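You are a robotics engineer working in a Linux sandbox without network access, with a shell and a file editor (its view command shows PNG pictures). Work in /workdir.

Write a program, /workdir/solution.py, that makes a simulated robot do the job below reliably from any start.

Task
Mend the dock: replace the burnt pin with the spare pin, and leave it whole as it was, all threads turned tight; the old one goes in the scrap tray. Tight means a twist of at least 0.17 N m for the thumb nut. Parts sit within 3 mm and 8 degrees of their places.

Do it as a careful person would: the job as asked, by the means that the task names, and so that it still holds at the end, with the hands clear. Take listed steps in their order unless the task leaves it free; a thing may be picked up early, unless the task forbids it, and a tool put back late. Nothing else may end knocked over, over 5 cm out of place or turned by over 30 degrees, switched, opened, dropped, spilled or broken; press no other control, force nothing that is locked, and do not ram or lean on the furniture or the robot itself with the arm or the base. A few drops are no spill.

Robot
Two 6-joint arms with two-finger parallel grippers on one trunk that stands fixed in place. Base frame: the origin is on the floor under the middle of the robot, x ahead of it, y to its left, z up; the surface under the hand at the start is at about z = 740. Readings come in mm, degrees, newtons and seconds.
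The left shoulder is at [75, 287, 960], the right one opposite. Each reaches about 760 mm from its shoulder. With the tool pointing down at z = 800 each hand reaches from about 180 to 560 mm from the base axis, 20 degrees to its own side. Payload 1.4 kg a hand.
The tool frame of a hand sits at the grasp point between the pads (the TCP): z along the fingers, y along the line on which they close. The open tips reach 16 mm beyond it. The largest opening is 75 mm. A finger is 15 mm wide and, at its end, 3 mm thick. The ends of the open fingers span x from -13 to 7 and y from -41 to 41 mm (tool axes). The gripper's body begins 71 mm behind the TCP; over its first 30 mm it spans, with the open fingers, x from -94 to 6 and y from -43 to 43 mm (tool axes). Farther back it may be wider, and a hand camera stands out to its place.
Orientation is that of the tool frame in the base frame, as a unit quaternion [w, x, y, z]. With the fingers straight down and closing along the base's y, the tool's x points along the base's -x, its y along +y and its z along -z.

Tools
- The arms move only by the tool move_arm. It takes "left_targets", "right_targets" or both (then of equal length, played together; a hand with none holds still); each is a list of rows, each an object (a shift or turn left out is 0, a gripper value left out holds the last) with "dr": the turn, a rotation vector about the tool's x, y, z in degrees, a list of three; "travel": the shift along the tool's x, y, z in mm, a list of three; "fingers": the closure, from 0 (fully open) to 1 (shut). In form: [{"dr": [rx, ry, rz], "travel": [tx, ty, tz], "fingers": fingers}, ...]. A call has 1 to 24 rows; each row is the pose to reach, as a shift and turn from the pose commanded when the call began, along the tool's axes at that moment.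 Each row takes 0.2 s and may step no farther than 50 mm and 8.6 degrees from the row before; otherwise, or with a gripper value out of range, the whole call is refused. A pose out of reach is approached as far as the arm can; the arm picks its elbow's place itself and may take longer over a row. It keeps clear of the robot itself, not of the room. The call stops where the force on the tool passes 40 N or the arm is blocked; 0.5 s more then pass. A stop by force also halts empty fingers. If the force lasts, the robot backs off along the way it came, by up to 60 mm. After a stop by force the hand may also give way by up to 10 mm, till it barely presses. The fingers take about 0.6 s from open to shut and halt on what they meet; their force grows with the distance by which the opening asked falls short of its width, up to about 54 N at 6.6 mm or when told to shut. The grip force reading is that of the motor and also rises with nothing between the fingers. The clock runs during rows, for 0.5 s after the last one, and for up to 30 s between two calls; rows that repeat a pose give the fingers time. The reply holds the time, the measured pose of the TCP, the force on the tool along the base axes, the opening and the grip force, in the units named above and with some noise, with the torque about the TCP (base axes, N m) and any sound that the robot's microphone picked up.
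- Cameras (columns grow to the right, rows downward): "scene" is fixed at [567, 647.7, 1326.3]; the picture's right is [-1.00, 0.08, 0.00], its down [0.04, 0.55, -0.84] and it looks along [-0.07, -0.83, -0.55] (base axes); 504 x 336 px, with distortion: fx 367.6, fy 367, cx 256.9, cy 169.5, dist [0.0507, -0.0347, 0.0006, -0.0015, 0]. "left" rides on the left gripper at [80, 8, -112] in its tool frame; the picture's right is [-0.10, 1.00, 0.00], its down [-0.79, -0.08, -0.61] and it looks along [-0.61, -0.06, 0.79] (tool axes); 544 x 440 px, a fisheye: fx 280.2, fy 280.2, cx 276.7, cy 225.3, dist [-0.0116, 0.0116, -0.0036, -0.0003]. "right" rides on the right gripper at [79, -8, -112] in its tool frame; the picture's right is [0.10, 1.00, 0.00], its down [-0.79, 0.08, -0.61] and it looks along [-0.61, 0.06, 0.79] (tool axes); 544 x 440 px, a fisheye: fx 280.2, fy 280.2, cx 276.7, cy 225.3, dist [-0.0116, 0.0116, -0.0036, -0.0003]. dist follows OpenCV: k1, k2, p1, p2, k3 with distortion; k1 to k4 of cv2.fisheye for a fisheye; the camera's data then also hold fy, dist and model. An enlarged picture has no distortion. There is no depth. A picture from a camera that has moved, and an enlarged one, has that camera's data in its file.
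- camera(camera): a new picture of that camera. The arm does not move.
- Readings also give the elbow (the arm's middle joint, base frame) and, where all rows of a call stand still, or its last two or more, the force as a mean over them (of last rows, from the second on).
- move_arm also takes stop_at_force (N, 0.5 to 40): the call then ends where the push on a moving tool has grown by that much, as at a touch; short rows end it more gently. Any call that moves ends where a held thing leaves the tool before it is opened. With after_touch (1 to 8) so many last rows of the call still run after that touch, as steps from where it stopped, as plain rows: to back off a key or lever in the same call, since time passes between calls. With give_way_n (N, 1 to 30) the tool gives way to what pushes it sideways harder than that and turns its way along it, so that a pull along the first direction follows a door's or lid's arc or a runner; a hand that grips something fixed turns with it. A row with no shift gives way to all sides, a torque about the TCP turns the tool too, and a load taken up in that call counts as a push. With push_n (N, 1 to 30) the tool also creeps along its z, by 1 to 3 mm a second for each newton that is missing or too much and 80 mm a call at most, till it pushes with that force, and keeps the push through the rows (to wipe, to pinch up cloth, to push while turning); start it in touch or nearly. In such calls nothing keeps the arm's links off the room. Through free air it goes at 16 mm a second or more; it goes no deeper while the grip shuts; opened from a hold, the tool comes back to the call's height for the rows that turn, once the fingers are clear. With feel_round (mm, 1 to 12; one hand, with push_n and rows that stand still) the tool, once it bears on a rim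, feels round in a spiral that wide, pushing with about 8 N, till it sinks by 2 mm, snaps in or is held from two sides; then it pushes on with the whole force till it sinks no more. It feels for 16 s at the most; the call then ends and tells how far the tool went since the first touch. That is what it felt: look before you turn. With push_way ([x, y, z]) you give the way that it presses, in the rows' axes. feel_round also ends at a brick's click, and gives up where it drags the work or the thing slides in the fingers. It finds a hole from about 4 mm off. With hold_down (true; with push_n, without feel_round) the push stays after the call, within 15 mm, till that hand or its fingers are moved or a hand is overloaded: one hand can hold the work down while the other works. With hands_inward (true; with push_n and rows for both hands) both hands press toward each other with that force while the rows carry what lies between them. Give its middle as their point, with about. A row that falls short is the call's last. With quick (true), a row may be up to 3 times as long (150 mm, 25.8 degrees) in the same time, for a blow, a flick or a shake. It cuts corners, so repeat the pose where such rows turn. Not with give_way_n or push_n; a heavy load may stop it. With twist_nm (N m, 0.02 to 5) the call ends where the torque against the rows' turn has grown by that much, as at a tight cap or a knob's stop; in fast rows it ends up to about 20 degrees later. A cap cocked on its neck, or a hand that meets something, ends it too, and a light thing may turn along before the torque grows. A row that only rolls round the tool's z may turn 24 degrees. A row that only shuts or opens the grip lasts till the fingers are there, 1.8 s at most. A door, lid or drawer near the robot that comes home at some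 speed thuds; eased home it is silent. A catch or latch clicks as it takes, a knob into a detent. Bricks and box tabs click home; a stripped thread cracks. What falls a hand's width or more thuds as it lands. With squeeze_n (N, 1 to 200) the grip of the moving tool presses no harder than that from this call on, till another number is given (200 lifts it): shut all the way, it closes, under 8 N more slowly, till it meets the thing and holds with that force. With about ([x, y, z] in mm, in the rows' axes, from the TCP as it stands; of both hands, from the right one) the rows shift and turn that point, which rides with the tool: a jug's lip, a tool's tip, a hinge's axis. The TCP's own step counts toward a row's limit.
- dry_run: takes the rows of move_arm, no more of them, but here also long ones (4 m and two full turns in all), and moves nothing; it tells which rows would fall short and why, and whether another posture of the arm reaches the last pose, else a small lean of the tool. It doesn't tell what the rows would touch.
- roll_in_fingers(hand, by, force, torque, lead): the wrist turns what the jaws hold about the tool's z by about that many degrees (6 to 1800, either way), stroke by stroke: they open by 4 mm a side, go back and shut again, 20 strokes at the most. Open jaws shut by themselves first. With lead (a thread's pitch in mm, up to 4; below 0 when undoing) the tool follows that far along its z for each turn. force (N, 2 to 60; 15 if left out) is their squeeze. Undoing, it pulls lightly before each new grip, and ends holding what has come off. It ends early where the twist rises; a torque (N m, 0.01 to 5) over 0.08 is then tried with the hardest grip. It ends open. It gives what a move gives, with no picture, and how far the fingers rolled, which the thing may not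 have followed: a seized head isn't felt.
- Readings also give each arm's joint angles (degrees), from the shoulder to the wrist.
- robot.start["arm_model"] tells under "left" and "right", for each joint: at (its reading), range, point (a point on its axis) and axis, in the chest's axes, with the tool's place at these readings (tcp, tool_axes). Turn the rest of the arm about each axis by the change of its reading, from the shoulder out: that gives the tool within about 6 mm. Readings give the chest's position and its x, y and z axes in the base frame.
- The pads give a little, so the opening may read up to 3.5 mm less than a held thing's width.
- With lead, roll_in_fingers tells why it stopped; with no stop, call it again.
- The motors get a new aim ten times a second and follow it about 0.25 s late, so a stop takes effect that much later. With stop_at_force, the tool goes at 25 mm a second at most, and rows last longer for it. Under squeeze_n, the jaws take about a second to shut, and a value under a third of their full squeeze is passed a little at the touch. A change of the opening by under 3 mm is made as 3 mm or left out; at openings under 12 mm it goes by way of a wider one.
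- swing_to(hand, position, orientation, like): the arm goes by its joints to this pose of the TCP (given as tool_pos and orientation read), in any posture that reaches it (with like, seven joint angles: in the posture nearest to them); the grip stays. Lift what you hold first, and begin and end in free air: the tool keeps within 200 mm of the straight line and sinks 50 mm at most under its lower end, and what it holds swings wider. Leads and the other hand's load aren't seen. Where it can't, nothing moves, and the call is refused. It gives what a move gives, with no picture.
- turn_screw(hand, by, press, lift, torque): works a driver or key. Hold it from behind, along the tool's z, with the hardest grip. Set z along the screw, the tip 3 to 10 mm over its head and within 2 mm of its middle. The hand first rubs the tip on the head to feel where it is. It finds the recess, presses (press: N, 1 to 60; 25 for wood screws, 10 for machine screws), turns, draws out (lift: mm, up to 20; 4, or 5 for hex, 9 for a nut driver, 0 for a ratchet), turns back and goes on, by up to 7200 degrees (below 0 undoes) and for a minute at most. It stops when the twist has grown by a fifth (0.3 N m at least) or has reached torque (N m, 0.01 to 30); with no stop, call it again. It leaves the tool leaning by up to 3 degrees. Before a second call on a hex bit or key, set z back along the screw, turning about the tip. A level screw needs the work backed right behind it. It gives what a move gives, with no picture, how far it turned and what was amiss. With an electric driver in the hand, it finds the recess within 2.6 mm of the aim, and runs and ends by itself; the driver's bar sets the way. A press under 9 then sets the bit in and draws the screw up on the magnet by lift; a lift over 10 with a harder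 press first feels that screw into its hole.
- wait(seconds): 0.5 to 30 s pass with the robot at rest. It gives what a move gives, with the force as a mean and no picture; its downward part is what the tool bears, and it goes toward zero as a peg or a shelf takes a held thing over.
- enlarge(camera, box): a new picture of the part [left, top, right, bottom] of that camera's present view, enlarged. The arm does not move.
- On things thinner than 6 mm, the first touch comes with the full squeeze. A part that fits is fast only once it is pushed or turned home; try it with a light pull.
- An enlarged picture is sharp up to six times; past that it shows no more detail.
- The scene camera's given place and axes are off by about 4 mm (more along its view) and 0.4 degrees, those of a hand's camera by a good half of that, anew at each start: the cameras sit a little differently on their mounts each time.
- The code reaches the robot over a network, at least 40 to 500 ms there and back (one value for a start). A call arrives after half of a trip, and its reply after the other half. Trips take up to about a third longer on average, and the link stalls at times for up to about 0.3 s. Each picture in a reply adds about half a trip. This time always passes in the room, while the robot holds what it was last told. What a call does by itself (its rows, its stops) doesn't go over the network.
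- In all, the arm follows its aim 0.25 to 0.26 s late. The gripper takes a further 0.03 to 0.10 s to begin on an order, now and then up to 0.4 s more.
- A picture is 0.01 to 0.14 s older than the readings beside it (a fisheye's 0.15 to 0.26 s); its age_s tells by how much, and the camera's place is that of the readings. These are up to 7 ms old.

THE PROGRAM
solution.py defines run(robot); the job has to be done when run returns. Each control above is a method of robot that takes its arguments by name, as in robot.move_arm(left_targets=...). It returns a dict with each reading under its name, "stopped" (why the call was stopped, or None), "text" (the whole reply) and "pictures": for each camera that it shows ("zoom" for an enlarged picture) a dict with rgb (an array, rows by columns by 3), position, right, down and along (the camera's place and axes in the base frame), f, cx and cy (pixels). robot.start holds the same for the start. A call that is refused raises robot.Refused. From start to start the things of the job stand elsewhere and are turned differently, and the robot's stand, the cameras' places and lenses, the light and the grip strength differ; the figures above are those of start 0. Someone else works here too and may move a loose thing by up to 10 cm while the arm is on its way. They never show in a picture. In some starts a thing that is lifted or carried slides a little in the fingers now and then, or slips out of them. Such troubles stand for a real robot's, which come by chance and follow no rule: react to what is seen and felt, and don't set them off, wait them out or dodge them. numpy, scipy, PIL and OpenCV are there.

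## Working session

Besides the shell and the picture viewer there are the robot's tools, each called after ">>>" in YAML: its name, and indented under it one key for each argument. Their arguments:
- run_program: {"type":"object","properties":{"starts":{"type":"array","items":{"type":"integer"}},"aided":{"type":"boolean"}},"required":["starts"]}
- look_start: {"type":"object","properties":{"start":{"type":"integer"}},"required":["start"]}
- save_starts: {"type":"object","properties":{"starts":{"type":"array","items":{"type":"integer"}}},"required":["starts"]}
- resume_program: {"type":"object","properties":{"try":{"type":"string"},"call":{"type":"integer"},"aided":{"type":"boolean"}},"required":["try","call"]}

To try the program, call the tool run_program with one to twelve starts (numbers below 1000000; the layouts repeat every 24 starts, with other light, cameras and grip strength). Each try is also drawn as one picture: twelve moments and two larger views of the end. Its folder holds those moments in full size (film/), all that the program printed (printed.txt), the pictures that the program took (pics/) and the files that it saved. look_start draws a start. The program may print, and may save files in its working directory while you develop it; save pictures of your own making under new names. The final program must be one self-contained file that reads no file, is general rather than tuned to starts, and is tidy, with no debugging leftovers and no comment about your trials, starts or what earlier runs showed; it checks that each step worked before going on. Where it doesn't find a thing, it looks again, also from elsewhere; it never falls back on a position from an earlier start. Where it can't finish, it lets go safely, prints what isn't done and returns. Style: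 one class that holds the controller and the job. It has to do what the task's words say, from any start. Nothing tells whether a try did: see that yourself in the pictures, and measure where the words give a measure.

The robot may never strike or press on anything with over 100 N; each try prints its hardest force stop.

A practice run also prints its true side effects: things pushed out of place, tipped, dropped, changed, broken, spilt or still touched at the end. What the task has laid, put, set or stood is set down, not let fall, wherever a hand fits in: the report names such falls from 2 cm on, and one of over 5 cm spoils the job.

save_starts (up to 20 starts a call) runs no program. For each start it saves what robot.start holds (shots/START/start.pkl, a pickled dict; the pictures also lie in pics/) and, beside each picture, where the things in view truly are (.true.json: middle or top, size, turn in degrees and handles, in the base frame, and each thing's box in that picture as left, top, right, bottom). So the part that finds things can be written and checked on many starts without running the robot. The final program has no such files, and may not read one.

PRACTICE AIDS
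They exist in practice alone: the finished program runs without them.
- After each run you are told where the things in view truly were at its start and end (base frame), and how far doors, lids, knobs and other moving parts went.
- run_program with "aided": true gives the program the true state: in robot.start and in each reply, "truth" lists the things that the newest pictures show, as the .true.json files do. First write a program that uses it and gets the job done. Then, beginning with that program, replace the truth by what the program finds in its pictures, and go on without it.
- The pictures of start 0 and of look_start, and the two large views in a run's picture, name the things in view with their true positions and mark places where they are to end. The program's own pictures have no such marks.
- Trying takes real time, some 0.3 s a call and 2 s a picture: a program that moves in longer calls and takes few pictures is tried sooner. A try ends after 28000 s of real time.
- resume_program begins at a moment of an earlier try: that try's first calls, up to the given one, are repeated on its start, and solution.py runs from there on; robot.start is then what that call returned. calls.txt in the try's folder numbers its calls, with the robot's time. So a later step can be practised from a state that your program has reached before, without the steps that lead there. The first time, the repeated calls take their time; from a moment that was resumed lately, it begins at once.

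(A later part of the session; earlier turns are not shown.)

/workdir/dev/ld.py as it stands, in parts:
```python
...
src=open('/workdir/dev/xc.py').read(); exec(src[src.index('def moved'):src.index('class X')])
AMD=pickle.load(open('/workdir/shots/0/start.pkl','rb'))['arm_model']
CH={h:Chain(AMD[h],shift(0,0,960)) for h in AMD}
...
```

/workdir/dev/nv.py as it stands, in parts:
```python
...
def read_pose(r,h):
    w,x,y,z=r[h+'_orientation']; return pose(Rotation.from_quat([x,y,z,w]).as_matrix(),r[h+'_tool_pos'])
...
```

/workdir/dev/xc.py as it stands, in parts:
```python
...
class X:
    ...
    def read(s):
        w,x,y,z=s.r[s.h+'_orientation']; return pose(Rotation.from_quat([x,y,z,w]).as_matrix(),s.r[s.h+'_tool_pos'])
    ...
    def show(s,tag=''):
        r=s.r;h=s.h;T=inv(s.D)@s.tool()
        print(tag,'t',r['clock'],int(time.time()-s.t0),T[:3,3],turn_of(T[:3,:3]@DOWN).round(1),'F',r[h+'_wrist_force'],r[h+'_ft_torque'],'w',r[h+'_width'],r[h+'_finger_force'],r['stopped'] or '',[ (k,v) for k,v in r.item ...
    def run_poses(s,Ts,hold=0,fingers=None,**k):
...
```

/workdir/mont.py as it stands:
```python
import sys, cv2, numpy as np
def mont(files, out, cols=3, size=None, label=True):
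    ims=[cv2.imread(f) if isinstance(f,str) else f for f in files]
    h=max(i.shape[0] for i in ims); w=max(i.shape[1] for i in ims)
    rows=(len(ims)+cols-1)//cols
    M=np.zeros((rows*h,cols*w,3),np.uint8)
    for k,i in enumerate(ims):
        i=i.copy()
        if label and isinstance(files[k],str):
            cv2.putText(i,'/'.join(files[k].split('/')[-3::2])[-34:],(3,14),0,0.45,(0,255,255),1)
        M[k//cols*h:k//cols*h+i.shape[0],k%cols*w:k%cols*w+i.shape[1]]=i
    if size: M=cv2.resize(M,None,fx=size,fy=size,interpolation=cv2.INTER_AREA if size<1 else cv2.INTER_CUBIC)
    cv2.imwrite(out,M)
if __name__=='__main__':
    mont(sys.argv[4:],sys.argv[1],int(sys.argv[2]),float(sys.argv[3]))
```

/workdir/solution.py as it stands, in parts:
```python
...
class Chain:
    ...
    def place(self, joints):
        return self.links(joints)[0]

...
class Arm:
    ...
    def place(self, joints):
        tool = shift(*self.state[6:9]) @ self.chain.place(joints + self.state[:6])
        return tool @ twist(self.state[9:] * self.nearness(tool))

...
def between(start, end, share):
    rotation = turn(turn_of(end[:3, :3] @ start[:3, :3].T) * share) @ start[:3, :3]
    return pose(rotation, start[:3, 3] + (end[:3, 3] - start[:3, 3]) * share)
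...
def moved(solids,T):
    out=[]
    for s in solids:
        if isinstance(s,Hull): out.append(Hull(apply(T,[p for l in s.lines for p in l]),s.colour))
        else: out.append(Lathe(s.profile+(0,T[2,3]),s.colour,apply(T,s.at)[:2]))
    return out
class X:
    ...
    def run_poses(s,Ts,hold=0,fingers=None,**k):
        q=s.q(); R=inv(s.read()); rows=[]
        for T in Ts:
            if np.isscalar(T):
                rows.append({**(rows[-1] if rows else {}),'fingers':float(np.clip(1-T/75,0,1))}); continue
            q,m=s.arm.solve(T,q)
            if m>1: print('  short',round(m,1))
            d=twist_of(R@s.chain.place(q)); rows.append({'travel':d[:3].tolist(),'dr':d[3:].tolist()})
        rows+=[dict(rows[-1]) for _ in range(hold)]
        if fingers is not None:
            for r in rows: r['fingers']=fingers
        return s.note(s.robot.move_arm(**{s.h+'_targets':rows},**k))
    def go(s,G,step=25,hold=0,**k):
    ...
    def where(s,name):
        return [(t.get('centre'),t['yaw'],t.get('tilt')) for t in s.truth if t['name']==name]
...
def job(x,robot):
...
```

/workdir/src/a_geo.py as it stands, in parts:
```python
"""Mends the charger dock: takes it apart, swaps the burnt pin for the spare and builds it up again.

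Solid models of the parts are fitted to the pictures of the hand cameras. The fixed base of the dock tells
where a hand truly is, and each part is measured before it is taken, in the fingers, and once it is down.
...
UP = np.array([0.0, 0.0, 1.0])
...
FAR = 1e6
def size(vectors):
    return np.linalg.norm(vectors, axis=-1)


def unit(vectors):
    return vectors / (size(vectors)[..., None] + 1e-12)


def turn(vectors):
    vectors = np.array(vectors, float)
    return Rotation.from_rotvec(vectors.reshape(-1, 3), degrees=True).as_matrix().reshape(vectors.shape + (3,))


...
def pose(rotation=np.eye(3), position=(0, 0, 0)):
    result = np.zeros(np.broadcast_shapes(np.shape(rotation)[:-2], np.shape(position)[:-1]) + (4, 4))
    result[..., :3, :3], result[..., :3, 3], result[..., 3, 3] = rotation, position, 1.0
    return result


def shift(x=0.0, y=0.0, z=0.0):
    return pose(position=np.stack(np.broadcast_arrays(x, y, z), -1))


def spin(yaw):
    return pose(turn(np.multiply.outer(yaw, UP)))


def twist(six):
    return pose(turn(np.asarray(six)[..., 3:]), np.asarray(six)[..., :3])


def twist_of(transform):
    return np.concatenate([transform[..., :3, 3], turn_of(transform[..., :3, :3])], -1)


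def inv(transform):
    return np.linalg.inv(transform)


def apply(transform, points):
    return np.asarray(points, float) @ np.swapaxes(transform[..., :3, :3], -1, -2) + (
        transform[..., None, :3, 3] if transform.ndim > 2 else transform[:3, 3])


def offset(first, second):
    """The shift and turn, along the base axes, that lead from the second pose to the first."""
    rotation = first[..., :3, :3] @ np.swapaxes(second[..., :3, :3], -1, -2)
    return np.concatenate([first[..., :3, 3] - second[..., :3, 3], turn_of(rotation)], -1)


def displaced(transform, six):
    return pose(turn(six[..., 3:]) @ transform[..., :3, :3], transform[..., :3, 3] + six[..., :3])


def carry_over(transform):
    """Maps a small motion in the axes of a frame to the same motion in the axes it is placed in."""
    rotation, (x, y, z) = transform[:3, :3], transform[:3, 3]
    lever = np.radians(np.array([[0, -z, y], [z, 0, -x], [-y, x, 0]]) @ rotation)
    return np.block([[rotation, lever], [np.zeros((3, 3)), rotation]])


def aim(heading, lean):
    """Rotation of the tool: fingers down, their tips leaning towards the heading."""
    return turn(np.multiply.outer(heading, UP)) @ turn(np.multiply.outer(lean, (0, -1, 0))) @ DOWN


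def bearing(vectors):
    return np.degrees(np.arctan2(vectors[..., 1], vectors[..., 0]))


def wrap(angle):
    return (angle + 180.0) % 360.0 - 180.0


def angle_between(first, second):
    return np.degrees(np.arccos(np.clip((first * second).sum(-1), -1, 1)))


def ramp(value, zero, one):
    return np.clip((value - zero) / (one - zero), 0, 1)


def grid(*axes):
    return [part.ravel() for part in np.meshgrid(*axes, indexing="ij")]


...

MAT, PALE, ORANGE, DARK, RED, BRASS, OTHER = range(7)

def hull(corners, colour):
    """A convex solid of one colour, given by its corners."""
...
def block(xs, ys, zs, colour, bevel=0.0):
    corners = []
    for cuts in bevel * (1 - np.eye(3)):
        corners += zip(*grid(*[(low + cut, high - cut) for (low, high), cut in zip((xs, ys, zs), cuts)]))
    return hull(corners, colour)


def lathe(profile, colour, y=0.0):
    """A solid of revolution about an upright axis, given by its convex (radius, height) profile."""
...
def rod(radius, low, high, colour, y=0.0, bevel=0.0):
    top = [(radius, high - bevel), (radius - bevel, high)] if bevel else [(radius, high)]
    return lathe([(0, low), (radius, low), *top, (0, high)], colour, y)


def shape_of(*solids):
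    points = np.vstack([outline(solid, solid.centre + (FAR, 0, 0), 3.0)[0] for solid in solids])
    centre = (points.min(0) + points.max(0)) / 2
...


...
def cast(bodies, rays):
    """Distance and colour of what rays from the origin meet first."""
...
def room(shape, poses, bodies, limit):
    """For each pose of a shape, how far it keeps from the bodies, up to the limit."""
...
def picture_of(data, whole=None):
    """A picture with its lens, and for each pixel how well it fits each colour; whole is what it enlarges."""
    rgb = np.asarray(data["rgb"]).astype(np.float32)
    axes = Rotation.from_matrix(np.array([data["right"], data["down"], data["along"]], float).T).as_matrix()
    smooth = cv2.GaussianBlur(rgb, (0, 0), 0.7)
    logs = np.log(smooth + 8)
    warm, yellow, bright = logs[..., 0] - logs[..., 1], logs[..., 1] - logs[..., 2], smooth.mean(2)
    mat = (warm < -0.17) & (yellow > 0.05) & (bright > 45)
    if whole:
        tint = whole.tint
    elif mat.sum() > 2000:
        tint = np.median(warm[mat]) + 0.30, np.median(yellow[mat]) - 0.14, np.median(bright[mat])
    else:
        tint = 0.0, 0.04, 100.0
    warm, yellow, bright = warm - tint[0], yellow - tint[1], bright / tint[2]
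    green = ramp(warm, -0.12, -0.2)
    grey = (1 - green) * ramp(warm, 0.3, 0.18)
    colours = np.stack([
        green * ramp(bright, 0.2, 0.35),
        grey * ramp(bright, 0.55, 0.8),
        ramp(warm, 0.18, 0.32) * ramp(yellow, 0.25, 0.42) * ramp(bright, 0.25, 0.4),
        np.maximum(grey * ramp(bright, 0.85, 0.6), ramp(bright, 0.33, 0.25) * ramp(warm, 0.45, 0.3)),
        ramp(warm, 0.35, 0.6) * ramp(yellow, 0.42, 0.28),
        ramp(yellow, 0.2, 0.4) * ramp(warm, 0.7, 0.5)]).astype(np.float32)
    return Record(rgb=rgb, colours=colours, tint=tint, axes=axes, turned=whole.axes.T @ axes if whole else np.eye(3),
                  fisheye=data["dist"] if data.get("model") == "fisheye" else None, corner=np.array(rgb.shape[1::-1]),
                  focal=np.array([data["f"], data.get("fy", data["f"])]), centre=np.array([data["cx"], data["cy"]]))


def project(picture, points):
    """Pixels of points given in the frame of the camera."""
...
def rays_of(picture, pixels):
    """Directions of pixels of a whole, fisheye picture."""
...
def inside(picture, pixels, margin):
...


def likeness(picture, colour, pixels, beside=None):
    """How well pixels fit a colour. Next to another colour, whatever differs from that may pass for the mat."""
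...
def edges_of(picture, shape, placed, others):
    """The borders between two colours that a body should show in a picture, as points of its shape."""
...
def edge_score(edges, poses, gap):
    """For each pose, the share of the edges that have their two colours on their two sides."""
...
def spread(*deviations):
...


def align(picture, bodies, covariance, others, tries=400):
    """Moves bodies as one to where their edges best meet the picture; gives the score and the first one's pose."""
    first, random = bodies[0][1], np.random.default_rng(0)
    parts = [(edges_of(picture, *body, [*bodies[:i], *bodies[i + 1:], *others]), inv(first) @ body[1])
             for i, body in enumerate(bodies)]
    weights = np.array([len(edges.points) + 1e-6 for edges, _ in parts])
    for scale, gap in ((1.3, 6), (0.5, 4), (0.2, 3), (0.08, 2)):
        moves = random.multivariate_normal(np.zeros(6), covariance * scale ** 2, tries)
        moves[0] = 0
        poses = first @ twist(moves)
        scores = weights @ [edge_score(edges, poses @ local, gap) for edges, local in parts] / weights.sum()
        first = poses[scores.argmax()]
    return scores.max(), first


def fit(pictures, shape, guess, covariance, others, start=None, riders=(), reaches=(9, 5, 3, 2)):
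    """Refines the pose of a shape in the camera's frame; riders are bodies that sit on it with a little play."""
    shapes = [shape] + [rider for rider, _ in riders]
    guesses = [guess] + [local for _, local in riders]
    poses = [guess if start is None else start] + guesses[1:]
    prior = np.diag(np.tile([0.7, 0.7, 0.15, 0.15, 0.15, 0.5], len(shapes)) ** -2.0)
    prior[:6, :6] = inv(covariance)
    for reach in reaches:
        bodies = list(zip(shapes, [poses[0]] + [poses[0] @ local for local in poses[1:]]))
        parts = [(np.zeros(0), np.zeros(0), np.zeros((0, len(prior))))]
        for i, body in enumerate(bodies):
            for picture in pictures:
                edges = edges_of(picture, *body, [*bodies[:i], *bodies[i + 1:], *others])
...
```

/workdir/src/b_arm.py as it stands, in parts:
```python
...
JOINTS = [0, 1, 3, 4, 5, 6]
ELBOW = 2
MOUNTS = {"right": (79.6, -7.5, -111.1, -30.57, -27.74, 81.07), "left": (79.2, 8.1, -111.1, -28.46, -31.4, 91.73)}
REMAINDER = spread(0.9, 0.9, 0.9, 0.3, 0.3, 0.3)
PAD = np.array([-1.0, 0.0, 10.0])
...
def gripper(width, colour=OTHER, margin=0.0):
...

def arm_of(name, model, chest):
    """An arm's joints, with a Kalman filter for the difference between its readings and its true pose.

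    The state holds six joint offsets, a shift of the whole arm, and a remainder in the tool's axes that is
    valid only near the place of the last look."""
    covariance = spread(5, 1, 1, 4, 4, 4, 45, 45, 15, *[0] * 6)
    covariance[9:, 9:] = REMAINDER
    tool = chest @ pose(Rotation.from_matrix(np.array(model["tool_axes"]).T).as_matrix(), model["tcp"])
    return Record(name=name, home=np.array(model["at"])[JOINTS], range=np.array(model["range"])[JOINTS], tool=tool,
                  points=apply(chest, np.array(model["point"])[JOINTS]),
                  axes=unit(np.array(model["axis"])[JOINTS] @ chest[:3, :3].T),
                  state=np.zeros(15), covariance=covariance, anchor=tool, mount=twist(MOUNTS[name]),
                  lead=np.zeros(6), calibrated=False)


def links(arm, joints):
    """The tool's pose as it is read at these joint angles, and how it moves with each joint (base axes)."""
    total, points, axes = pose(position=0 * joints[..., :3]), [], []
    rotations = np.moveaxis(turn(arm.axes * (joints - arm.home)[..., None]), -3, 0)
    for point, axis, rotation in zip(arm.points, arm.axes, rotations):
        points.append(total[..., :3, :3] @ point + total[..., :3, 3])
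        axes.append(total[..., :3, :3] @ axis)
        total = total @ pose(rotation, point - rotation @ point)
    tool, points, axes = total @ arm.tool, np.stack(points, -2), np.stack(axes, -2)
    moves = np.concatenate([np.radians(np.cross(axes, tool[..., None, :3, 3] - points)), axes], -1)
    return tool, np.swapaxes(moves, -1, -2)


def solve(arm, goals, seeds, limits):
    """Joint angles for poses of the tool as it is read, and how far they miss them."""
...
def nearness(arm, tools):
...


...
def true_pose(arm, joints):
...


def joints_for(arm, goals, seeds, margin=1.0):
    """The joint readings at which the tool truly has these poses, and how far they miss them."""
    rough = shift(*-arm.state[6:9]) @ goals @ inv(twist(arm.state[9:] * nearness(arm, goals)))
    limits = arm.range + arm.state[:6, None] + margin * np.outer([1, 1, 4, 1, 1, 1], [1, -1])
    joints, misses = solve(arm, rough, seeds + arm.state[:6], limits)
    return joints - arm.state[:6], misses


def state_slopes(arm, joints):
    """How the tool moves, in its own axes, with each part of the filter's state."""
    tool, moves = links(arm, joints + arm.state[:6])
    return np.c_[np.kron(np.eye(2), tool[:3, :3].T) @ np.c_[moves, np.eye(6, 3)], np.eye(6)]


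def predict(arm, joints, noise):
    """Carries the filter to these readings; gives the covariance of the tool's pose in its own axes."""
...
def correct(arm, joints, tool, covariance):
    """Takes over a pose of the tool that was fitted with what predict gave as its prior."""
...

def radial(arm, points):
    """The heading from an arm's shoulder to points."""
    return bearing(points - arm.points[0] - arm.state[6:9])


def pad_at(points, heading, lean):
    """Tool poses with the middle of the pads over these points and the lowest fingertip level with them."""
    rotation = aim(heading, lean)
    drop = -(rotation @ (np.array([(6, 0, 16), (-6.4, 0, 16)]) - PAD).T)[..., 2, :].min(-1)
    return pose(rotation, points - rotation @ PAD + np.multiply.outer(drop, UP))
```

View /workdir/pics/a.png

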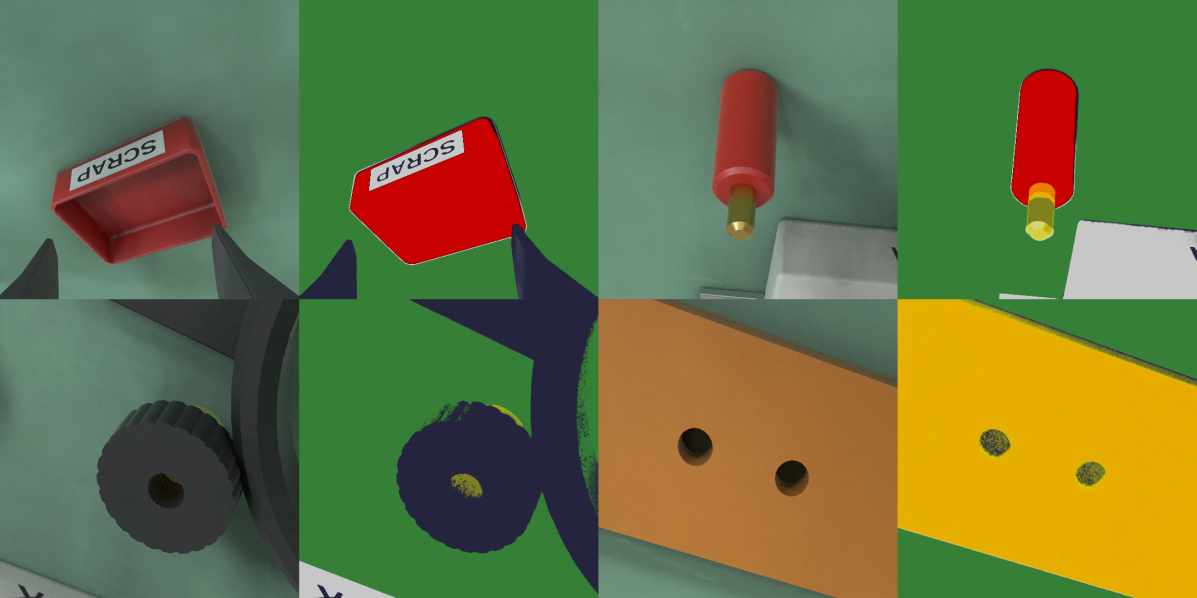

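```bash
cd /workdir; python3 - <<'E'
import re
s=open('src/a_geo.py').read()
s=s.replace("MAT, PALE, ORANGE, DARK, RED, BRASS, OTHER = range(7)","MAT, PALE, ORANGE, DARK, RED, BRASS, BLUE, OTHER = range(8)")
old=s[s.index("    green = ramp(warm, -0.12, -0.2)"):s.index("    return Record(rgb=rgb, colours")]
new='''    cool, blue = ramp(warm, -0.12, -0.2), ramp(yellow, -0.15, -0.35)
    grey = (1 - cool) * ramp(warm, 0.3, 0.18)
    brown = ramp(warm, 0.1, 0.18) * ramp(warm, 0.75, 0.55) * ramp(yellow, 0.34, 0.24)
    colours = np.stack([
        cool * (1 - blue) * ramp(bright, 0.2, 0.35),
        grey * ramp(bright, 0.55, 0.8),
        ramp(warm, 0.18, 0.32) * ramp(yellow, 0.25, 0.42) * ramp(bright, 0.25, 0.4),
        np.maximum(np.maximum(grey, brown) * ramp(bright, 0.85, 0.6), ramp(bright, 0.33, 0.25) * ramp(warm, 0.45, 0.3)),
        ramp(warm, 0.35, 0.6) * ramp(yellow, 0.42, 0.28),
        ramp(yellow, 0.2, 0.4) * ramp(warm, 0.7, 0.5),
        cool * blue]).astype(np.float32)
'''
s=s.replace(old,new)
old=s[s.index("def align(picture"):s.index("def fit(pictures")]
new='''def level_spread(placed, across, height, tilt, yaw):
    """A covariance that is given along the base axes, in the axes of a pose."""
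    into = np.kron(np.eye(2), placed[:3, :3].T)
    return into @ spread(across, across, height, tilt, tilt, yaw) @ into.T


def align(picture, bodies, covariance, others, tries=300):
    """Moves bodies as one to where their edges best meet the picture; gives the score and the first one's pose."""
    first, random = bodies[0][1], np.random.default_rng(0)
    parts = [(edges_of(picture, *body, [*bodies[:i], *bodies[i + 1:], *others]), inv(first) @ body[1])
             for i, body in enumerate(bodies)]
    weights = np.array([len(edges.points) + 1e-6 for edges, _ in parts])
    pixels = max(1.0, 0.5 * picture.focal[0] / size(first[:3, 3]))
    for scale, gap in ((1.3, 6), (0.5, 4), (0.2, 3), (0.08, 1.7)):
        moves = random.multivariate_normal(np.zeros(6), covariance * scale ** 2, tries)
        moves[0] = 0
        poses = first @ twist(moves)
        scores = weights @ [edge_score(edges, poses @ local, gap * pixels) for edges, local in parts] / weights.sum()
        first = poses[scores.argmax()]
    return scores.max(), first


'''
s=s.replace(old,new)
s=s.replace("def fit(pictures, shape, guess, covariance, others, start=None, riders=(), reaches=(9, 5, 3, 2)):","def fit(pictures, shape, guess, covariance, others, start, riders=(), reaches=(9, 5, 3, 2)):")
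s=s.replace("poses = [guess if start is None else start] + guesses[1:]","poses = [start] + guesses[1:]")
s=s.rstrip('\n')+'''


def match(pictures, shape, guess, covariance, others, riders=()):
    """Finds a shape near a guess, first in the whole picture and then also in its enlargements."""
    start = align(pictures[0], [(shape, guess)] + [(rider, guess @ local) for rider, local in riders], covariance, others)[1]
    found = fit(pictures[:1], shape, guess, covariance, others, start, riders, (6, 3, 2))
    return fit(pictures, shape, guess, covariance, others, found.pose, riders) if pictures[1:] else found


'''
open('src/a_geo.py','w').write(s)
import pickle
am=pickle.load(open('shots/0/start.pkl','rb'))
print(am.keys()); print(am['arm_model']['right']); print(am['arm_model']['left']['range']); print({k:v for k,v in am['pictures']['right'].items() if k!='rgb'})
E
```

```text
dict_keys(['stopped', 'text', 'clock', 'left_tool_pos', 'left_orientation', 'left_wrist_force', 'left_ft_torque', 'left_width', 'left_finger_force', 'left_joint angles', 'left_elbow', 'right_tool_pos', 'right_orientation', 'right_wrist_force', 'right_ft_torque', 'right_width', 'right_finger_force', 'right_joint angles', 'right_elbow', 'chest position', 'chest axes', 'pictures', 'arm_model'])
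{'at': [11.98, 7.76, 0.0, 93.89, 79.32, 89.6, 11.95], 'range': [[-148.0, 173.0], [-88.0, 118.0], [0.0, 0.0], [2.0, 175.0], [-88.0, 88.0], [2.0, 178.0], [-118.0, 118.0]], 'point': [[60.0, -300.0, -40.9], [79.6, -295.8, 0.0], [79.6, -295.8, 0.0], [114.4, -288.4, 261.6], [361.0, -236.1, 270.8], [398.4, -228.2, 196.2], [359.2, -236.3, 161.6]], 'axis': [[0.0, 0.0, 1.0], [-0.2075, 0.9782, 0.0], [0.0, 0.0, 0.0], [-0.2075, 0.9782, 0.0], [-0.2075, 0.9782, 0.0], [-0.9781, -0.2075, 0.017], [-0.0181, 0.0033, -0.9998]], 'slides': [False, False, False, False, False, False, False], 'tcp': [312.8, -235.9, 31.4], 'tool_axes': [[-0.9998, -0.0004, 0.0181], [-0.0004, 1.0, 0.0033], [-0.0181, 0.0033, -0.9998]]}
[[-148.0, 173.0], [-88.0, 118.0], [0.0, 0.0], [2.0, 175.0], [-88.0, 88.0], [2.0, 178.0], [-118.0, 118.0]]
{'position': array([ 234.7, -245. , 1104. ]), 'right': array([-0.0984,  0.9951,  0.0049]), 'down': array([0.7969, 0.0759, 0.5992]), 'along': array([ 0.5959,  0.063 , -0.8006]), 'f': 280.2, 'cx': 276.7, 'cy': 225.3, 'fy': 280.2, 'dist': array([-0.0116,  0.0116, -0.0036, -0.0003]), 'model': 'fisheye', 'age_s': 0.178}
```

```bash
cd /workdir/dev; cat > n3.py <<'E'
from nv import *
for h in ('right','left'):
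  for n in range(12):
    S=pickle.load(open(f'/workdir/shots/{n}/start.pkl','rb')); d=S['pictures'][h]; p=picture_of(d)
    given=inv(read_pose(S,h))@pose(p.axes,d['position'])
    t=time.time()
    f=match([p],gripper(75.,DARK),inv(twist(MOUNTS[h])),spread(3,3,3,.3,.3,.3),[])
    print(h,n,'given',twist_of(given),'fit',twist_of(inv(f.pose)),f.count,round(f.share,2),round(time.time()-t,2),np.array(p.tint))
E
python3 n3.py
```

```text
right 0 given [  79.91   -8.55 -111.21  -30.61  -27.79   81.01] fit [  79.9    -6.79 -110.52  -30.56  -27.78   81.02] 97 0.9 0.05 [ -0.03   0.04 108.12]
right 1 given [  78.73   -7.51 -111.14  -30.63  -27.66   81.25] fit [  79.23   -7.76 -111.73  -30.5   -27.67   81.08] 96 0.89 0.03 [-0.02  0.06 88.54]
right 2 given [  79.1    -7.05 -111.32  -30.55  -27.8    81.08] fit [  74.92   -6.61 -107.88  -30.75  -27.46   81.39] 100 0.89 0.04 [ -0.     0.08 103.9 ]
right 3 given [  78.98   -7.5  -111.29  -30.6   -27.79   81.14] fit [  77.62   -8.24 -109.14  -30.58  -27.67   81.08] 100 0.91 0.04 [-0.07 -0.   89.17]
right 4 given [  80.18   -7.39 -111.55  -30.58  -27.81   81.12] fit [  82.46   -8.5  -112.65  -30.57  -27.67   81.1 ] 96 0.91 0.04 [-0.03  0.05 98.57]
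right 5 given [  79.7    -6.7  -111.3   -30.5   -27.73   80.98] fit [  82.19  -10.57 -112.8   -30.74  -27.4    81.43] 94 0.9 0.04 [ -0.01   0.02 120.3 ]
right 6 given [  80.4    -8.16 -111.43  -30.49  -27.68   81.06] fit [  82.8    -5.03 -117.64  -30.67  -27.74   81.1 ] 92 0.92 0.03 [ 0.02  0.07 98.09]
right 7 given [  80.42   -8.4  -111.24  -30.64  -27.8    80.98] fit [  81.94   -5.12 -113.47  -30.59  -27.57   81.22] 94 0.9 0.04 [-0.07  0.01 87.89]
right 8 given [  78.95   -7.71 -111.47  -30.6   -27.7    80.99] fit [  75.65   -9.21 -105.28  -30.69  -27.75   81.16] 102 0.89 0.04 [-0.    0.09 88.06]
right 9 given [  79.24   -8.27 -111.29  -30.42  -27.84   81.06] fit [  79.01   -4.11 -114.03  -30.5   -27.71   80.98] 99 0.96 0.03 [-0.05  0.05 99.58]
right 10 given [  79.04   -8.37 -111.29  -30.61  -27.74   81.09] fit [  77.8    -7.69 -109.68  -30.46  -27.64   81.04] 91 0.83 0.03 [  0.06   0.1  110.58]
right 11 given [  79.98   -8.59 -111.35  -30.61  -27.61   81.12] fit [  80.59   -8.03 -109.02  -30.53  -27.68   81.07] 97 0.89 0.04 [ -0.03   0.02 125.71]
left 0 given [  78.81    6.82 -112.11  -28.49  -31.33   91.69] fit [  78.91    6.84 -107.57  -28.49  -31.37   91.8 ] 95 0.86 0.03 [-0.06  0.03 83.13]
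left 1 given [  79.44    8.64 -112.31  -28.5   -31.35   91.8 ] fit [  78.77    7.82 -111.53  -28.34  -31.27   91.7 ] 97 0.9 0.04 [ 0.02  0.11 74.85]
left 2 given [  79.91    8.05 -112.42  -28.46  -31.55   91.75] fit [  77.55    9.3  -111.42  -28.61  -31.18   92.02] 93 0.87 0.04 [-0.01  0.07 93.86]
left 3 given [  79.46    8.22 -112.04  -28.5   -31.38   91.71] fit [  79.93    7.56 -112.38  -28.51  -31.49   91.72] 93 0.87 0.04 [-0.03  0.03 75.47]
left 4 given [  79.91    7.44 -112.06  -28.47  -31.4    91.73] fit [  80.47   11.27 -112.04  -28.44  -31.3    91.69] 97 0.9 0.04 [ 0.02  0.1  78.98]
left 5 given [  80.13    8.15 -112.15  -28.46  -31.38   91.63] fit [  78.57    7.54 -112.11  -28.39  -31.41   91.67] 93 0.88 0.04 [ -0.05   0.01 107.31]
left 6 given [  79.71    7.03 -112.13  -28.44  -31.4    91.75] fit [  81.79    9.44 -110.8   -28.48  -31.34   91.76] 97 0.9 0.03 [-0.02  0.06 91.27]
left 7 given [  79.43    7.16 -112.18  -28.49  -31.43   91.71] fit [  77.67    7.04 -109.96  -28.39  -31.31   91.82] 96 0.87 0.04 [-0.07  0.02 77.42]
left 8 given [  79.31    8.43 -111.83  -28.47  -31.48   91.74] fit [  79.51    7.68 -111.11  -28.57  -31.38   91.81] 93 0.86 0.03 [-0.01  0.09 91.87]
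left 9 given [  78.81    7.14 -112.22  -28.44  -31.34   91.72] fit [  79.56    7.64 -111.12  -28.39  -31.43   91.67] 96 0.89 0.04 [ 0.    0.07 90.67]
left 10 given [  78.84    8.19 -111.98  -28.46  -31.47   91.73] fit [  80.02    5.03 -108.78  -28.57  -31.37   91.82] 98 0.88 0.03 [ 0.02  0.1  90.5 ]
left 11 given [  79.07    7.39 -112.08  -28.35  -31.33   91.77] fit [  76.81    9.6  -111.36  -28.44  -31.28   91.81] 94 0.89 0.04 [-0.03  0.04 82.02]
```

```bash
cd /workdir; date; python3 - <<'E'
s=open('src/b_arm.py').read()
s=s.replace('''ELBOW = 2
MOUNTS = {"right": (79.6, -7.5, -111.1, -30.57, -27.74, 81.07), "left": (79.2, 8.1, -111.1, -28.46, -31.4, 91.73)}
''','''ELBOW, WRIST = 2, 3
PER_ROW = np.array([4.0, 3.0, 5.0, 6.0, 6.0, 20.0])
''')
old=s[s.index("def arm_of("):s.index("def links(")]
new='''def frame_of(axes, position):
    return pose(Rotation.from_matrix(np.array(axes, float).T).as_matrix(), position)


def read_pose(reading, name):
    return pose(Rotation.from_quat(np.roll(reading[name + "_orientation"], -1)).as_matrix(), reading[name + "_tool_pos"])


def arm_of(name, start):
    """An arm's joints, with a Kalman filter for the difference between its readings and its true pose.

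    The state holds six joint offsets, a shift of the whole arm, and a remainder in the tool's axes that is
    valid only near the place of the last look. The lead is how far the command runs ahead of the soft arm."""
    model, camera, read = start["arm_model"][name], start["pictures"][name], read_pose(start, name)
    chest = frame_of(start["chest axes"], start["chest position"])
    covariance = spread(5, 1, 1, 4, 4, 4, 30, 30, 15, *[0] * 6)
    covariance[9:, 9:] = REMAINDER
    return Record(name=name, home=np.array(model["at"])[JOINTS], range=np.array(model["range"])[JOINTS],
                  tool=chest @ frame_of(model["tool_axes"], model["tcp"]),
                  points=apply(chest, np.array(model["point"])[JOINTS]),
                  axes=unit(np.array(model["axis"])[JOINTS] @ chest[:3, :3].T),
                  mount=inv(read) @ frame_of([camera[axis] for axis in ("right", "down", "along")], camera["position"]),
                  state=np.zeros(15), covariance=covariance, anchor=read, command=read, lead=np.zeros(6),
                  calibrated=False)


'''
s=s.replace(old,new)
old=s[s.index("def joints_for("):s.index("def state_slopes(")]
new='''def radial(arm, points):
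    """The heading from an arm's shoulder to points."""
    return bearing(points - arm.points[0] - arm.state[6:9])


def swivel(arm, tools):
    """How far the heading of the tool is turned from the radial one."""
    return wrap(bearing(tools[..., :3, 1]) - 90 - radial(arm, tools[..., :3, 3]))


def joints_for(arm, goals, margin=1.5):
    """The joint readings at which the tool truly has these poses, and how far they miss them."""
    rough = shift(*-arm.state[6:9]) @ goals @ inv(twist(arm.state[9:] * nearness(arm, goals)))
    limits = arm.range + arm.state[:6, None] + margin * np.outer([1, 1, 4, 1, 1, 1], [1, -1])
    seeds = arm.home + np.zeros(goals.shape[:-2] + (6,))
    seeds[..., 0] += arm.axes[0, 2] * wrap(radial(arm, goals[..., :3, 3]) - radial(arm, arm.tool[:3, 3]))
    seeds[..., 5] += arm.axes[5, 2] * (swivel(arm, goals) - swivel(arm, arm.tool))
    joints, misses = solve(arm, rough, np.clip(seeds, *limits.T), limits)
    return joints - arm.state[:6], misses


def strain(arm, tools):
    """How badly poses suit an arm: infinite out of reach, and high where it is stretched, folded or twisted."""
    joints, misses = joints_for(arm, tools, 2.5)
    lean = np.degrees(np.arcsin(np.clip(np.cross(tools[..., :3, 1], UP)[..., None, :] @ tools[..., :3, 2:3], -1, 1)))
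    cost = (2 * ramp(joints[..., ELBOW], 60, 10) ** 2 + ramp(joints[..., ELBOW], 110, 150)
            + 0.5 * ramp(joints[..., WRIST], 80, 86) + (swivel(arm, tools) / 150) ** 2 + ((lean[..., 0, 0] - 15) / 35) ** 2)
    return np.where(misses < 0.3, cost, np.inf)


'''
s=s.replace(old,new)
old=s[s.index("def radial(arm, points):\n    \"\"\"The heading from an arm's shoulder to points.\"\"\"\n    return bearing(points - arm.points[0] - arm.state[6:9])\n\n\ndef pad_at"):s.index("def pad_at")]
s=s.replace(old+"def pad_at","def pad_at")
s=s.rstrip('\n')+'''


def eased(path):
    """Rows along a path of joint angles, with a gentle start and end."""
    rows = np.r_[0, np.cumsum((np.abs(np.diff(path, axis=0)) / PER_ROW).max(1) + 1e-6)]
    share = np.linspace(0, 1, int(np.clip(1.4 * rows[-1] + 3, 3, 24)) + 1)[1:]
    return np.array([np.interp(rows[-1] * share ** 2 * (3 - 2 * share), rows, joint) for joint in path.T]).T


'''
open('src/b_arm.py','w').write(s)
s=open('src/a_geo.py').read()
s=s.replace('''def shift(x=0.0''','''def frame_of(axes, position=(0, 0, 0)):
    return pose(Rotation.from_matrix(np.array(axes, float).T).as_matrix(), position)


def shift(x=0.0''')
s=s.replace('''axes = Rotation.from_matrix(np.array([data["right"], data["down"], data["along"]], float).T).as_matrix()''','''axes = frame_of([data["right"], data["down"], data["along"]])[:3, :3]''')
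open('src/a_geo.py','w').write(s)
s=open('src/b_arm.py').read()
s=s.replace('''def frame_of(axes, position):
    return pose(Rotation.from_matrix(np.array(axes, float).T).as_matrix(), position)


''','')
open('src/b_arm.py','w').write(s)
E
cat > src/c_things.py <<'E'
# ---------------------------------------------------------------- the things, each in a frame at its foot

TABLE = 740.0
STUD_Y, LIVE_Y = 72.0, -23.0
STUD_TOP, SOCKET_TOP, THREAD, PITCH = 82.0, 38.0, 6.0, 1.0
BASE_TOP, TRAY_FLOOR, BOARD_TOP = 22.0, 4.0, 8.0


def pin(colour, tip):
    return shape_of(rod(7, 0, 32, colour, bevel=1.0), rod(3, 32, 44, tip, bevel=1.2))


def post(y):
    angles, heights = grid(np.radians(np.arange(0, 360, 60)), (BASE_TOP, 54))
    return hull(np.c_[10 * np.cos(angles), y + 10 * np.sin(angles), heights], PALE), rod(3, 54, STUD_TOP, PALE, y, 1.0)


def socket(y):
    return lathe([(8.25, BASE_TOP), (10.5, BASE_TOP), (10.5, SOCKET_TOP), (8.25, SOCKET_TOP)], PALE, y)


DOCK = shape_of(block((-55, 55), (-100, 100), (0, 21.85), PALE, 1.25), *post(STUD_Y), *post(-STUD_Y),
                socket(0), socket(LIVE_Y))
BRIDGE = shape_of(block((-24, 24), (-86, 86), (0, 10), ORANGE))
RING = shape_of(lathe([(45.9, 0), (53.95, 0), (53.95, 16.9), (51.9, 19), (48.9, 19), (45.9, 15)], DARK),
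                *[block((-12, 12), ys, (0, 6), DARK, 0.5) for ys in ((-84, -50), (50, 84))])
NUT = shape_of(rod(12.4, 14, 25, DARK), rod(7, 0, 14, BRASS))
TRAY = shape_of(*[block(xs, (-51, 51), (0, 35), RED) for xs in ((-45, -42), (42, 45))],
                *[block((-41, 41), ys, (0, 35), RED) for ys in ((-55, -52), (52, 55))],
                block((-43, 43), (-53, 53), (0, TRAY_FLOOR), RED))

ROUND_ABOUT = spin(np.arange(0, 360, 15.0))
UPRIGHT = [np.eye(4)]


def lying(radius, length):
    return shift(-length / 2, 0, radius) @ twist([0, 0, 0, 0, 90, 0])


def thing_of(name, shape, colour, seat=None, entry=0.0, sites=None, sink=0.0, width=0.0, opening=0.0, rests=UPRIGHT):
    """A thing that can be moved.

    Its seat is its place in the dock, and it meets the dock at the height entry above that. Each site is a frame
    whose y is a line on which the fingers can close, with their tips lower by sink. Rests are the ways it can lie."""
    return Record(name=name, shape=shape, colour=colour, seat=seat, entry=entry, sites=sites, sink=sink, width=width,
                  opening=opening, rests=rests, round=all(solid.round for solid in shape.solids),
                  pose=None, last=None, seated=False)


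def pin_of(name, colour, tip, y):
    return thing_of(name, pin(colour, tip), colour, shift(0, y, BASE_TOP), SOCKET_TOP - BASE_TOP,
                    ROUND_ABOUT @ shift(z=25.5), 5.5, 14, 28, UPRIGHT + [lying(7, 44)])


def nut_of(y):
    return thing_of("thumb nut", NUT, DARK, shift(0, y, 70), STUD_TOP - 70, ROUND_ABOUT @ shift(z=20), 4.5, 24.4, 42,
                    UPRIGHT + [lying(12.4, 25), shift(z=25) @ twist([0, 0, 0, 0, 180, 0])])


def ring_of():
    sites = np.concatenate([ROUND_ABOUT @ shift(0, y, 12.5) for y in (-50, 50)])
    return thing_of("ring", RING, DARK, shift(z=64), STUD_TOP - 64, sites, 5, 8, 26)


def bridge_of():
    sites = np.concatenate([shift(0, np.arange(-60, 61, 15.0), 5) @ spin(yaw) for yaw in (-90, 90)])
    return thing_of("bridge", BRIDGE, ORANGE, shift(z=54), STUD_TOP - 54, sites, 3, 48, 68)


def grips_of(thing, placed):
    """The ways to grip a thing that lies so, as poses of the tool in its frame, and how far off its middle they are."""
    sites = placed @ thing.sites
    sites = sites[np.abs(sites[:, 2, 1]) < (0.13 if thing.round else 0.6)]
    index, leans = grid(np.arange(len(sites)), np.arange(-30, 46, 7.5))
    points, ways = sites[index, :3, 3], sites[index, :3, 1]
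    tools = pad_at(-thing.sink * UP, bearing(ways) - 90, leans)
    tools = pose(turn(np.degrees(np.cross(tools[:, :3, 1], ways))), points) @ tools
    return inv(placed) @ tools, size(np.cross(apply(placed, thing.shape.centre) - points, ways)[:, 2:])


def tilt_of(placed):
    return angle_between(placed[..., :3, 2], UP)


def levelled(placed):
    return shift(*placed[:2, 3], TABLE) @ spin(bearing(placed[:3, 1]) - 90)


def unspun(placed):
    """The same pose of a round thing, spun about its own axis till its y is level."""
    return placed @ spin(np.degrees(np.arctan2(placed[2, 1], placed[2, 0])) if tilt_of(placed) % 170 > 10 else 0.0)


E
cat > src/d_job.py <<'E'
# ---------------------------------------------------------------- the job

CELL = 5.0
CELLS = np.stack(np.meshgrid(np.arange(200, 760, CELL), np.arange(-620, 620, CELL), TABLE, indexing="ij"), -1)[:, :, 0]
HOVER, WIDE = 22.0, 66.0


class DockMender:
    """The controller of both arms, of which one works at a time, and the job that they do.

    InterruptedError ends a step that has to be begun anew, and RuntimeError the job."""

    def __init__(self, robot):
        self.robot, self.reading = robot, robot.start
        self.arms = [arm_of(name, robot.start) for name in ("right", "left")]
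        self.arm = self.arms[0]
        self.nuts, self.ring, self.bridge = [nut_of(-STUD_Y), nut_of(STUD_Y)], ring_of(), bridge_of()
        self.burnt, self.spare = pin_of("burnt pin", DARK, DARK, 0), pin_of("spare pin", RED, BRASS, 0)
        self.live, self.tray = pin_of("blue pin", BLUE, BRASS, LIVE_Y), thing_of("scrap tray", TRAY, RED)
        self.things = [*self.nuts, self.ring, self.bridge, self.burnt, self.live, self.spare, self.tray]
        self.dock, self.held, self.hold, self.pictures = None, None, None, []
        self.clear = np.zeros(CELLS.shape[:2], bool)

    # ------------------------------------------------------------ where things are

    def joints(self):
        arm = self.arm
        seeds = np.array(self.reading[arm.name + "_joint angles"])[JOINTS]
        return solve(arm, read_pose(self.reading, arm.name), seeds, arm.range + (-20, 20))[0]

    def tool(self):
        return true_pose(self.arm, self.joints())

    def eye(self):
        return self.tool() @ self.arm.mount

    def width(self):
        return self.reading[self.arm.name + "_width"]

    def bodies(self, *but):
        """The dock and the things that lie in known places."""
        known = [thing for thing in self.things if thing.pose is not None and not any(thing is one for one in but)]
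        return [(DOCK, self.dock)] * (self.dock is not None) + [(thing.shape, thing.pose) for thing in known]

    def hand_in_view(self, load=True):
        into = inv(self.arm.mount)
        hand = [(gripper(round(self.width()), margin=1.2), into)]
        return hand + ([(self.held.shape, into @ self.hold)] if self.held and load else [])

    def in_view(self, *but):
        """All that the camera may see, in its frame."""
        into = inv(self.eye())
        return (self.hand_in_view(not any(self.held is one for one in but))
                + [(shape, into @ placed) for shape, placed in self.bodies(*but)])

    def clearance(self, shape, poses, limit, *but, floor=TABLE):
        lowest = (poses[:, 2, :3] @ shape.points.T).min(1) + poses[:, 2, 3]
        return np.minimum(lowest - floor, room(shape, poses, self.bodies(*but), limit))

    def lose(self, thing, where):
        thing.pose, thing.last, thing.seated = None, where, False

    # ------------------------------------------------------------ moving

    def send(self, commands, width=None, **options):
        """Plays commanded poses as rows, and notices when the load has slipped out."""
        arm = self.arm
        rows = [{"travel": row[:3].tolist(), "dr": row[3:].tolist()} for row in twist_of(inv(arm.command) @ commands)]
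        if width is not None:
            rows[0]["fingers"] = float(np.clip(1 - width / 75, 0, 1))
        self.reading = self.robot.move_arm(**{arm.name + "_targets": rows}, **options)
        short = self.reading["stopped"] or "out of reach" in self.reading["text"]
        arm.command = read_pose(self.reading, arm.name) if short else commands[-1]
        self.check_load()
        return not short

    def wait(self, seconds):
        self.reading = self.robot.wait(seconds=seconds)
        self.check_load()

    def check_load(self):
        if self.held and self.width() < self.held.width / 3:
            thing, self.held = self.held, None
            self.lose(thing, self.tool() @ self.hold)
            raise InterruptedError(f"the {thing.name} slipped out")

    def follow(self, path, width=None, **options):
        """Follows rows of joint angles."""
        return self.send(displaced(links(self.arm, path)[0], self.arm.lead), width, quick=True, **options)

    def glide(self, goal, step=6.0):
        """Goes straight to a pose that is near."""
        tool = self.tool()
        way = offset(goal, tool)
        share = np.linspace(0, 1, int(min(size(way) / step, 20)) + 2)[1:, None]
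        return self.follow(joints_for(self.arm, displaced(tool, way * share ** 2 * (3 - 2 * share)), 0.5)[0])

    def fingers(self, width, squeeze=200):
        self.send(self.arm.command[None], width, squeeze_n=squeeze)

    def travel(self, goal, width=None):
        """Goes to a pose in an arc that is high enough to keep the hand and its load clear."""
        arm, ends = self.arm, np.array([self.tool(), goal])
        hand, share = gripper(round(max(self.width(), width or 0))), np.linspace(0, 1, 40)[:, None]
        weights = share ** np.arange(4) * (1 - share) ** np.arange(3, -1, -1) * (1, 3, 3, 1)
        first, last, best = self.joints(), joints_for(arm, goal)[0], (-np.inf, None)
        for lift in (0, 25, 50, 80, 120, 170, 230):
            path = weights @ [first, *joints_for(arm, shift(z=lift) @ ends)[0], last]
            tools = true_pose(arm, path)
            gaps = self.clearance(hand, tools, 25, floor=TABLE + 30)
            if self.held:
                gaps = np.minimum(gaps, self.clearance(self.held.shape, tools @ self.hold, 25, floor=TABLE + 30))
            away = [size((tools - end)[:, :2, 3]) + size(offset(tools, end)[:, 3:]) for end in ends]
            spare = (gaps - np.minimum(22, np.minimum(gaps[0] + away[0] / 3, gaps[-1] + away[1] / 3))).min()
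            best = max(best, (spare, path), key=lambda option: option[0])
            if spare > -2.5:
                break
        arm.lead = arm.lead * (0.5, 0.5, 1, 0.5, 0.5, 0) + 4 * np.eye(6)[2] * (arm.lead[2] < 0)
        if not self.follow(eased(best[1]), width):
            raise InterruptedError("the arm was stopped on its way")

    def rest_pose(self, arm):
        side = np.sign(arm.points[0, 1])
        return pose(aim(25 * side, 10), arm.points[0] * (1, 1, 0) + (230, 110 * side, TABLE + 250))

    def use(self, arm):
        """Changes hands; the idle arm waits at its own side."""
        if arm is not self.arm:
            self.travel(self.rest_pose(self.arm))
            self.arm = arm

    def steer(self, goal, gains):
        """Glides to a pose and adapts the lead to what is missing; gives how far the tool is from it."""
        if not self.glide(goal):
            raise InterruptedError("the arm was stopped")
        miss = offset(goal, self.tool())
        self.arm.lead = np.clip(self.arm.lead + miss * gains, -np.repeat([20, 4], 3), np.repeat([20, 4], 3))
        return miss

    def lower(self, goal, reach=10.0):
        """Lowers the tool through free air onto a pose; reach is how far from the TCP its load has to be exact."""
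        height = self.tool()[2, 3] - goal[2, 3]
        if height > 13:
            height = 8.0
            self.steer(shift(z=height) @ goal, (0.8, 0.8, 1, 0.8, 0.8, 0.8))
        for _ in range(7):
            height = max(height - 4, 0.0)
            miss = self.steer(shift(z=height) @ goal, (0.8, 0.8, 0.3, 0.8, 0.8, 0.8))
            if miss[2] < -3.5:
                self.arm.lead[2] -= 0.3 * miss[2]
                return False
            if height == 0 and size(miss[:2]) + reach * np.radians(size(miss[3:])) < 0.35 + reach / 100:
                break
        return True

    def press(self, goal, depth=3.0):
        """Lowers the tool till it bears lightly on something; gives how far it then is above the goal."""
        height = self.tool()[2, 3] - goal[2, 3]
        while True:
            height = max(height - 6, -depth)
            lag = -self.steer(shift(z=height) @ goal, 0)[2]
            if lag > 3.5 or height == -depth:
                return height + lag

    def feel(self, goal, lever):
        """Circles wider and wider under a light push, till the load sinks into its place."""
        start = self.tool()[2, 3]
        centre = shift(z=start - goal[2, 3] - 4.5) @ goal
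        for low, high in ((0.3, 1.5), (1.5, 2.4), (2.4, 3.3)):
            radius, angle = np.linspace(low, high, 16), np.linspace(0, 4 * np.pi, 16)
            moves = np.zeros((16, 6))
            moves[:, 0], moves[:, 1], moves[:, 5] = radius * np.cos(angle), radius * np.sin(angle), lever * np.sin(1.7 * angle)
            self.follow(joints_for(self.arm, displaced(centre, moves), 0.5)[0])
            if self.tool()[2, 3] < start - 2:
                return True
        return False

    def rise(self, height):
        """Draws the hand straight up; tells whether it came free."""
        goal = shift(z=height) @ self.tool()
        self.glide(shift(z=6) @ goal)
        return goal[2, 3] - self.tool()[2, 3] < max(10, height / 3)

    # ------------------------------------------------------------ seeing

    def snap(self, pause=1.0):
        self.wait(pause)
        self.pictures = [picture_of(self.robot.camera(camera=self.arm.name)["pictures"][self.arm.name])]

    def zoom(self, point, radius):
        """Adds an enlargement of what lies round a point."""
        whole, seen = self.pictures[0], apply(inv(self.eye()), point)
        at, half = project(whole, seen), max(45, whole.focal[0] * radius / size(seen))
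        if inside(whole, at, 12):
            box = np.r_[np.maximum(at - half, 0), np.minimum(at + half, whole.corner)].astype(int).tolist()
            self.pictures.append(picture_of(self.robot.enlarge(camera=self.arm.name, box=box)["pictures"]["zoom"], whole))

    def look(self, *spots):
        """Takes a picture and enlarges spots of it, then measures the load and the true pose of the hand."""
        for patience in (2, 1, 0):
            self.snap()
            if self.take_bearings(patience > 0):
                break
        for spot in spots:
            self.zoom(*spot)
        if self.held:
            self.measure_load()
        if spots:
            self.take_bearings(False)
        self.map_mat()

    def take_bearings(self, wary):
        """Corrects the hand's pose by the dock; if wary, it refuses a pose so far off that the arm may be swinging."""
        arm, joints = self.arm, self.joints()
        expected = predict(arm, joints, 0.2)
        tool, seated = self.tool(), [thing for thing in self.things if thing.seated]
        over, into = carry_over(inv(self.dock) @ tool), inv(tool @ arm.mount)
        riders = [(thing.shape, inv(self.dock) @ thing.pose) for thing in seated]
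        others = self.hand_in_view() + [(shape, into @ placed) for shape, placed in self.bodies(*seated)[1:]]
        found = match(self.pictures, DOCK, into @ self.dock, over @ expected @ over.T, others, riders)
        if found.expected < 40:
            return True
        if found.share < 0.45:
            return False
        seen = self.dock @ inv(arm.mount @ found.pose)
        jump = twist_of(inv(tool) @ seen)
        if wary and jump @ inv(expected) @ jump > 45:
            return False
        correct(arm, joints, seen, inv(over) @ found.covariance @ inv(over).T)
        for thing, local in zip(seated, found.riders):
            if self.pictures[1:] and not thing.round:
                thing.pose = self.dock @ levelled(local) @ shift(z=thing.seat[2, 3] - TABLE)
        return True

    def map_mat(self):
        """Notes which cells of the table show the bare mat."""
        whole, points = self.pictures[0], apply(inv(self.eye()), CELLS.reshape(-1, 3))
        pixels = project(whole, points)
        seen = inside(whole, pixels, 8) & (size(points) < 520)
        seen[seen] = cast(self.in_view(), unit(points[seen]))[0] == FAR
        seen = cv2.erode(seen.reshape(self.clear.shape).astype(np.uint8), np.ones((5, 5))) > 0
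        self.clear[seen] = likeness(whole, MAT, pixels).reshape(self.clear.shape)[seen] > 0.4

    def measure_load(self):
        """Measures how the load sits in the fingers, where it may have slid or swung about their line."""
        thing, into = self.held, inv(self.arm.mount)
        pivot, others, options = carry_over(inv(self.hold) @ shift(*PAD)), self.in_view(thing), []
        for slide, swing in ((1.0, 2.0), (4.0, 8.0), (8.0, 25.0)):
            covariance = pivot @ spread(slide, 0.4, slide, 0.7 + swing / 8, swing, 0.7 + swing / 8) @ pivot.T
            options.append(match(self.pictures, thing.shape, into @ self.hold, covariance, others))
            if options[-1].share > 0.7:
                break
        found = max(options, key=lambda option: option.share)
        if found.share > 0.4:
            self.hold = self.arm.mount @ found.pose

    def measure(self, thing, guess, across=5.0, height=2.0, tilt=1.5):
        """The pose of a thing that lies near a guess, or None where the pictures don't show it there."""
        eye = self.eye()
        covariance = level_spread(guess, across, height, tilt, across)
        found = match(self.pictures, thing.shape, inv(eye) @ guess, covariance, self.in_view(thing))
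        if found.share > 0.55 and found.count > 25:
            return unspun(eye @ found.pose) if thing.round else eye @ found.pose
        return None

    def patches(self, thing):
        """The rays to each patch of a thing's colour that nothing known explains, and that is about its size."""
        whole, eye = self.pictures[0], self.eye()
        rows, columns = np.nonzero(whole.colours[thing.colour] > 0.5)
        pixels = np.c_[columns, rows].astype(float)
        rays = rays_of(whole, pixels)
        colours, ways = cast(self.in_view(thing), rays)[1], rays @ eye[:3, :3].T
        reach = (TABLE + 20 - eye[2, 3]) / np.minimum(ways[:, 2], -1e-3)
        points = eye[:3, 3] + ways * reach[:, None]
        keep = (inside(whole, pixels, 4) & (colours != thing.colour) & (colours != OTHER)
                & ((points > CELLS[0, 0]) & (points < CELLS[-1, -1]))[:, :2].all(1))
        mask = np.zeros(whole.rgb.shape[:2], np.uint8)
        mask[rows[keep], columns[keep]] = 1
        mask = cv2.morphologyEx(mask, cv2.MORPH_OPEN, np.ones((3, 3)))
        joined = cv2.dilate(mask, np.ones((3, 3) if thing.round else (19, 19)))
        labels = (cv2.connectedComponents(joined)[1] * mask)[rows, columns]
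        areas = np.bincount(labels, (reach / whole.focal[0]) ** 2, 1) / thing.shape.radius ** 2
        return [ways[labels == label] for label in range(1, len(areas)) if 0.06 < areas[label] < 4]

    def guesses(self, thing, ways, level, bodies=()):
        """Poses in which a thing on a support of that level would fill a patch, the likeliest first."""
        eye, options = self.eye(), []
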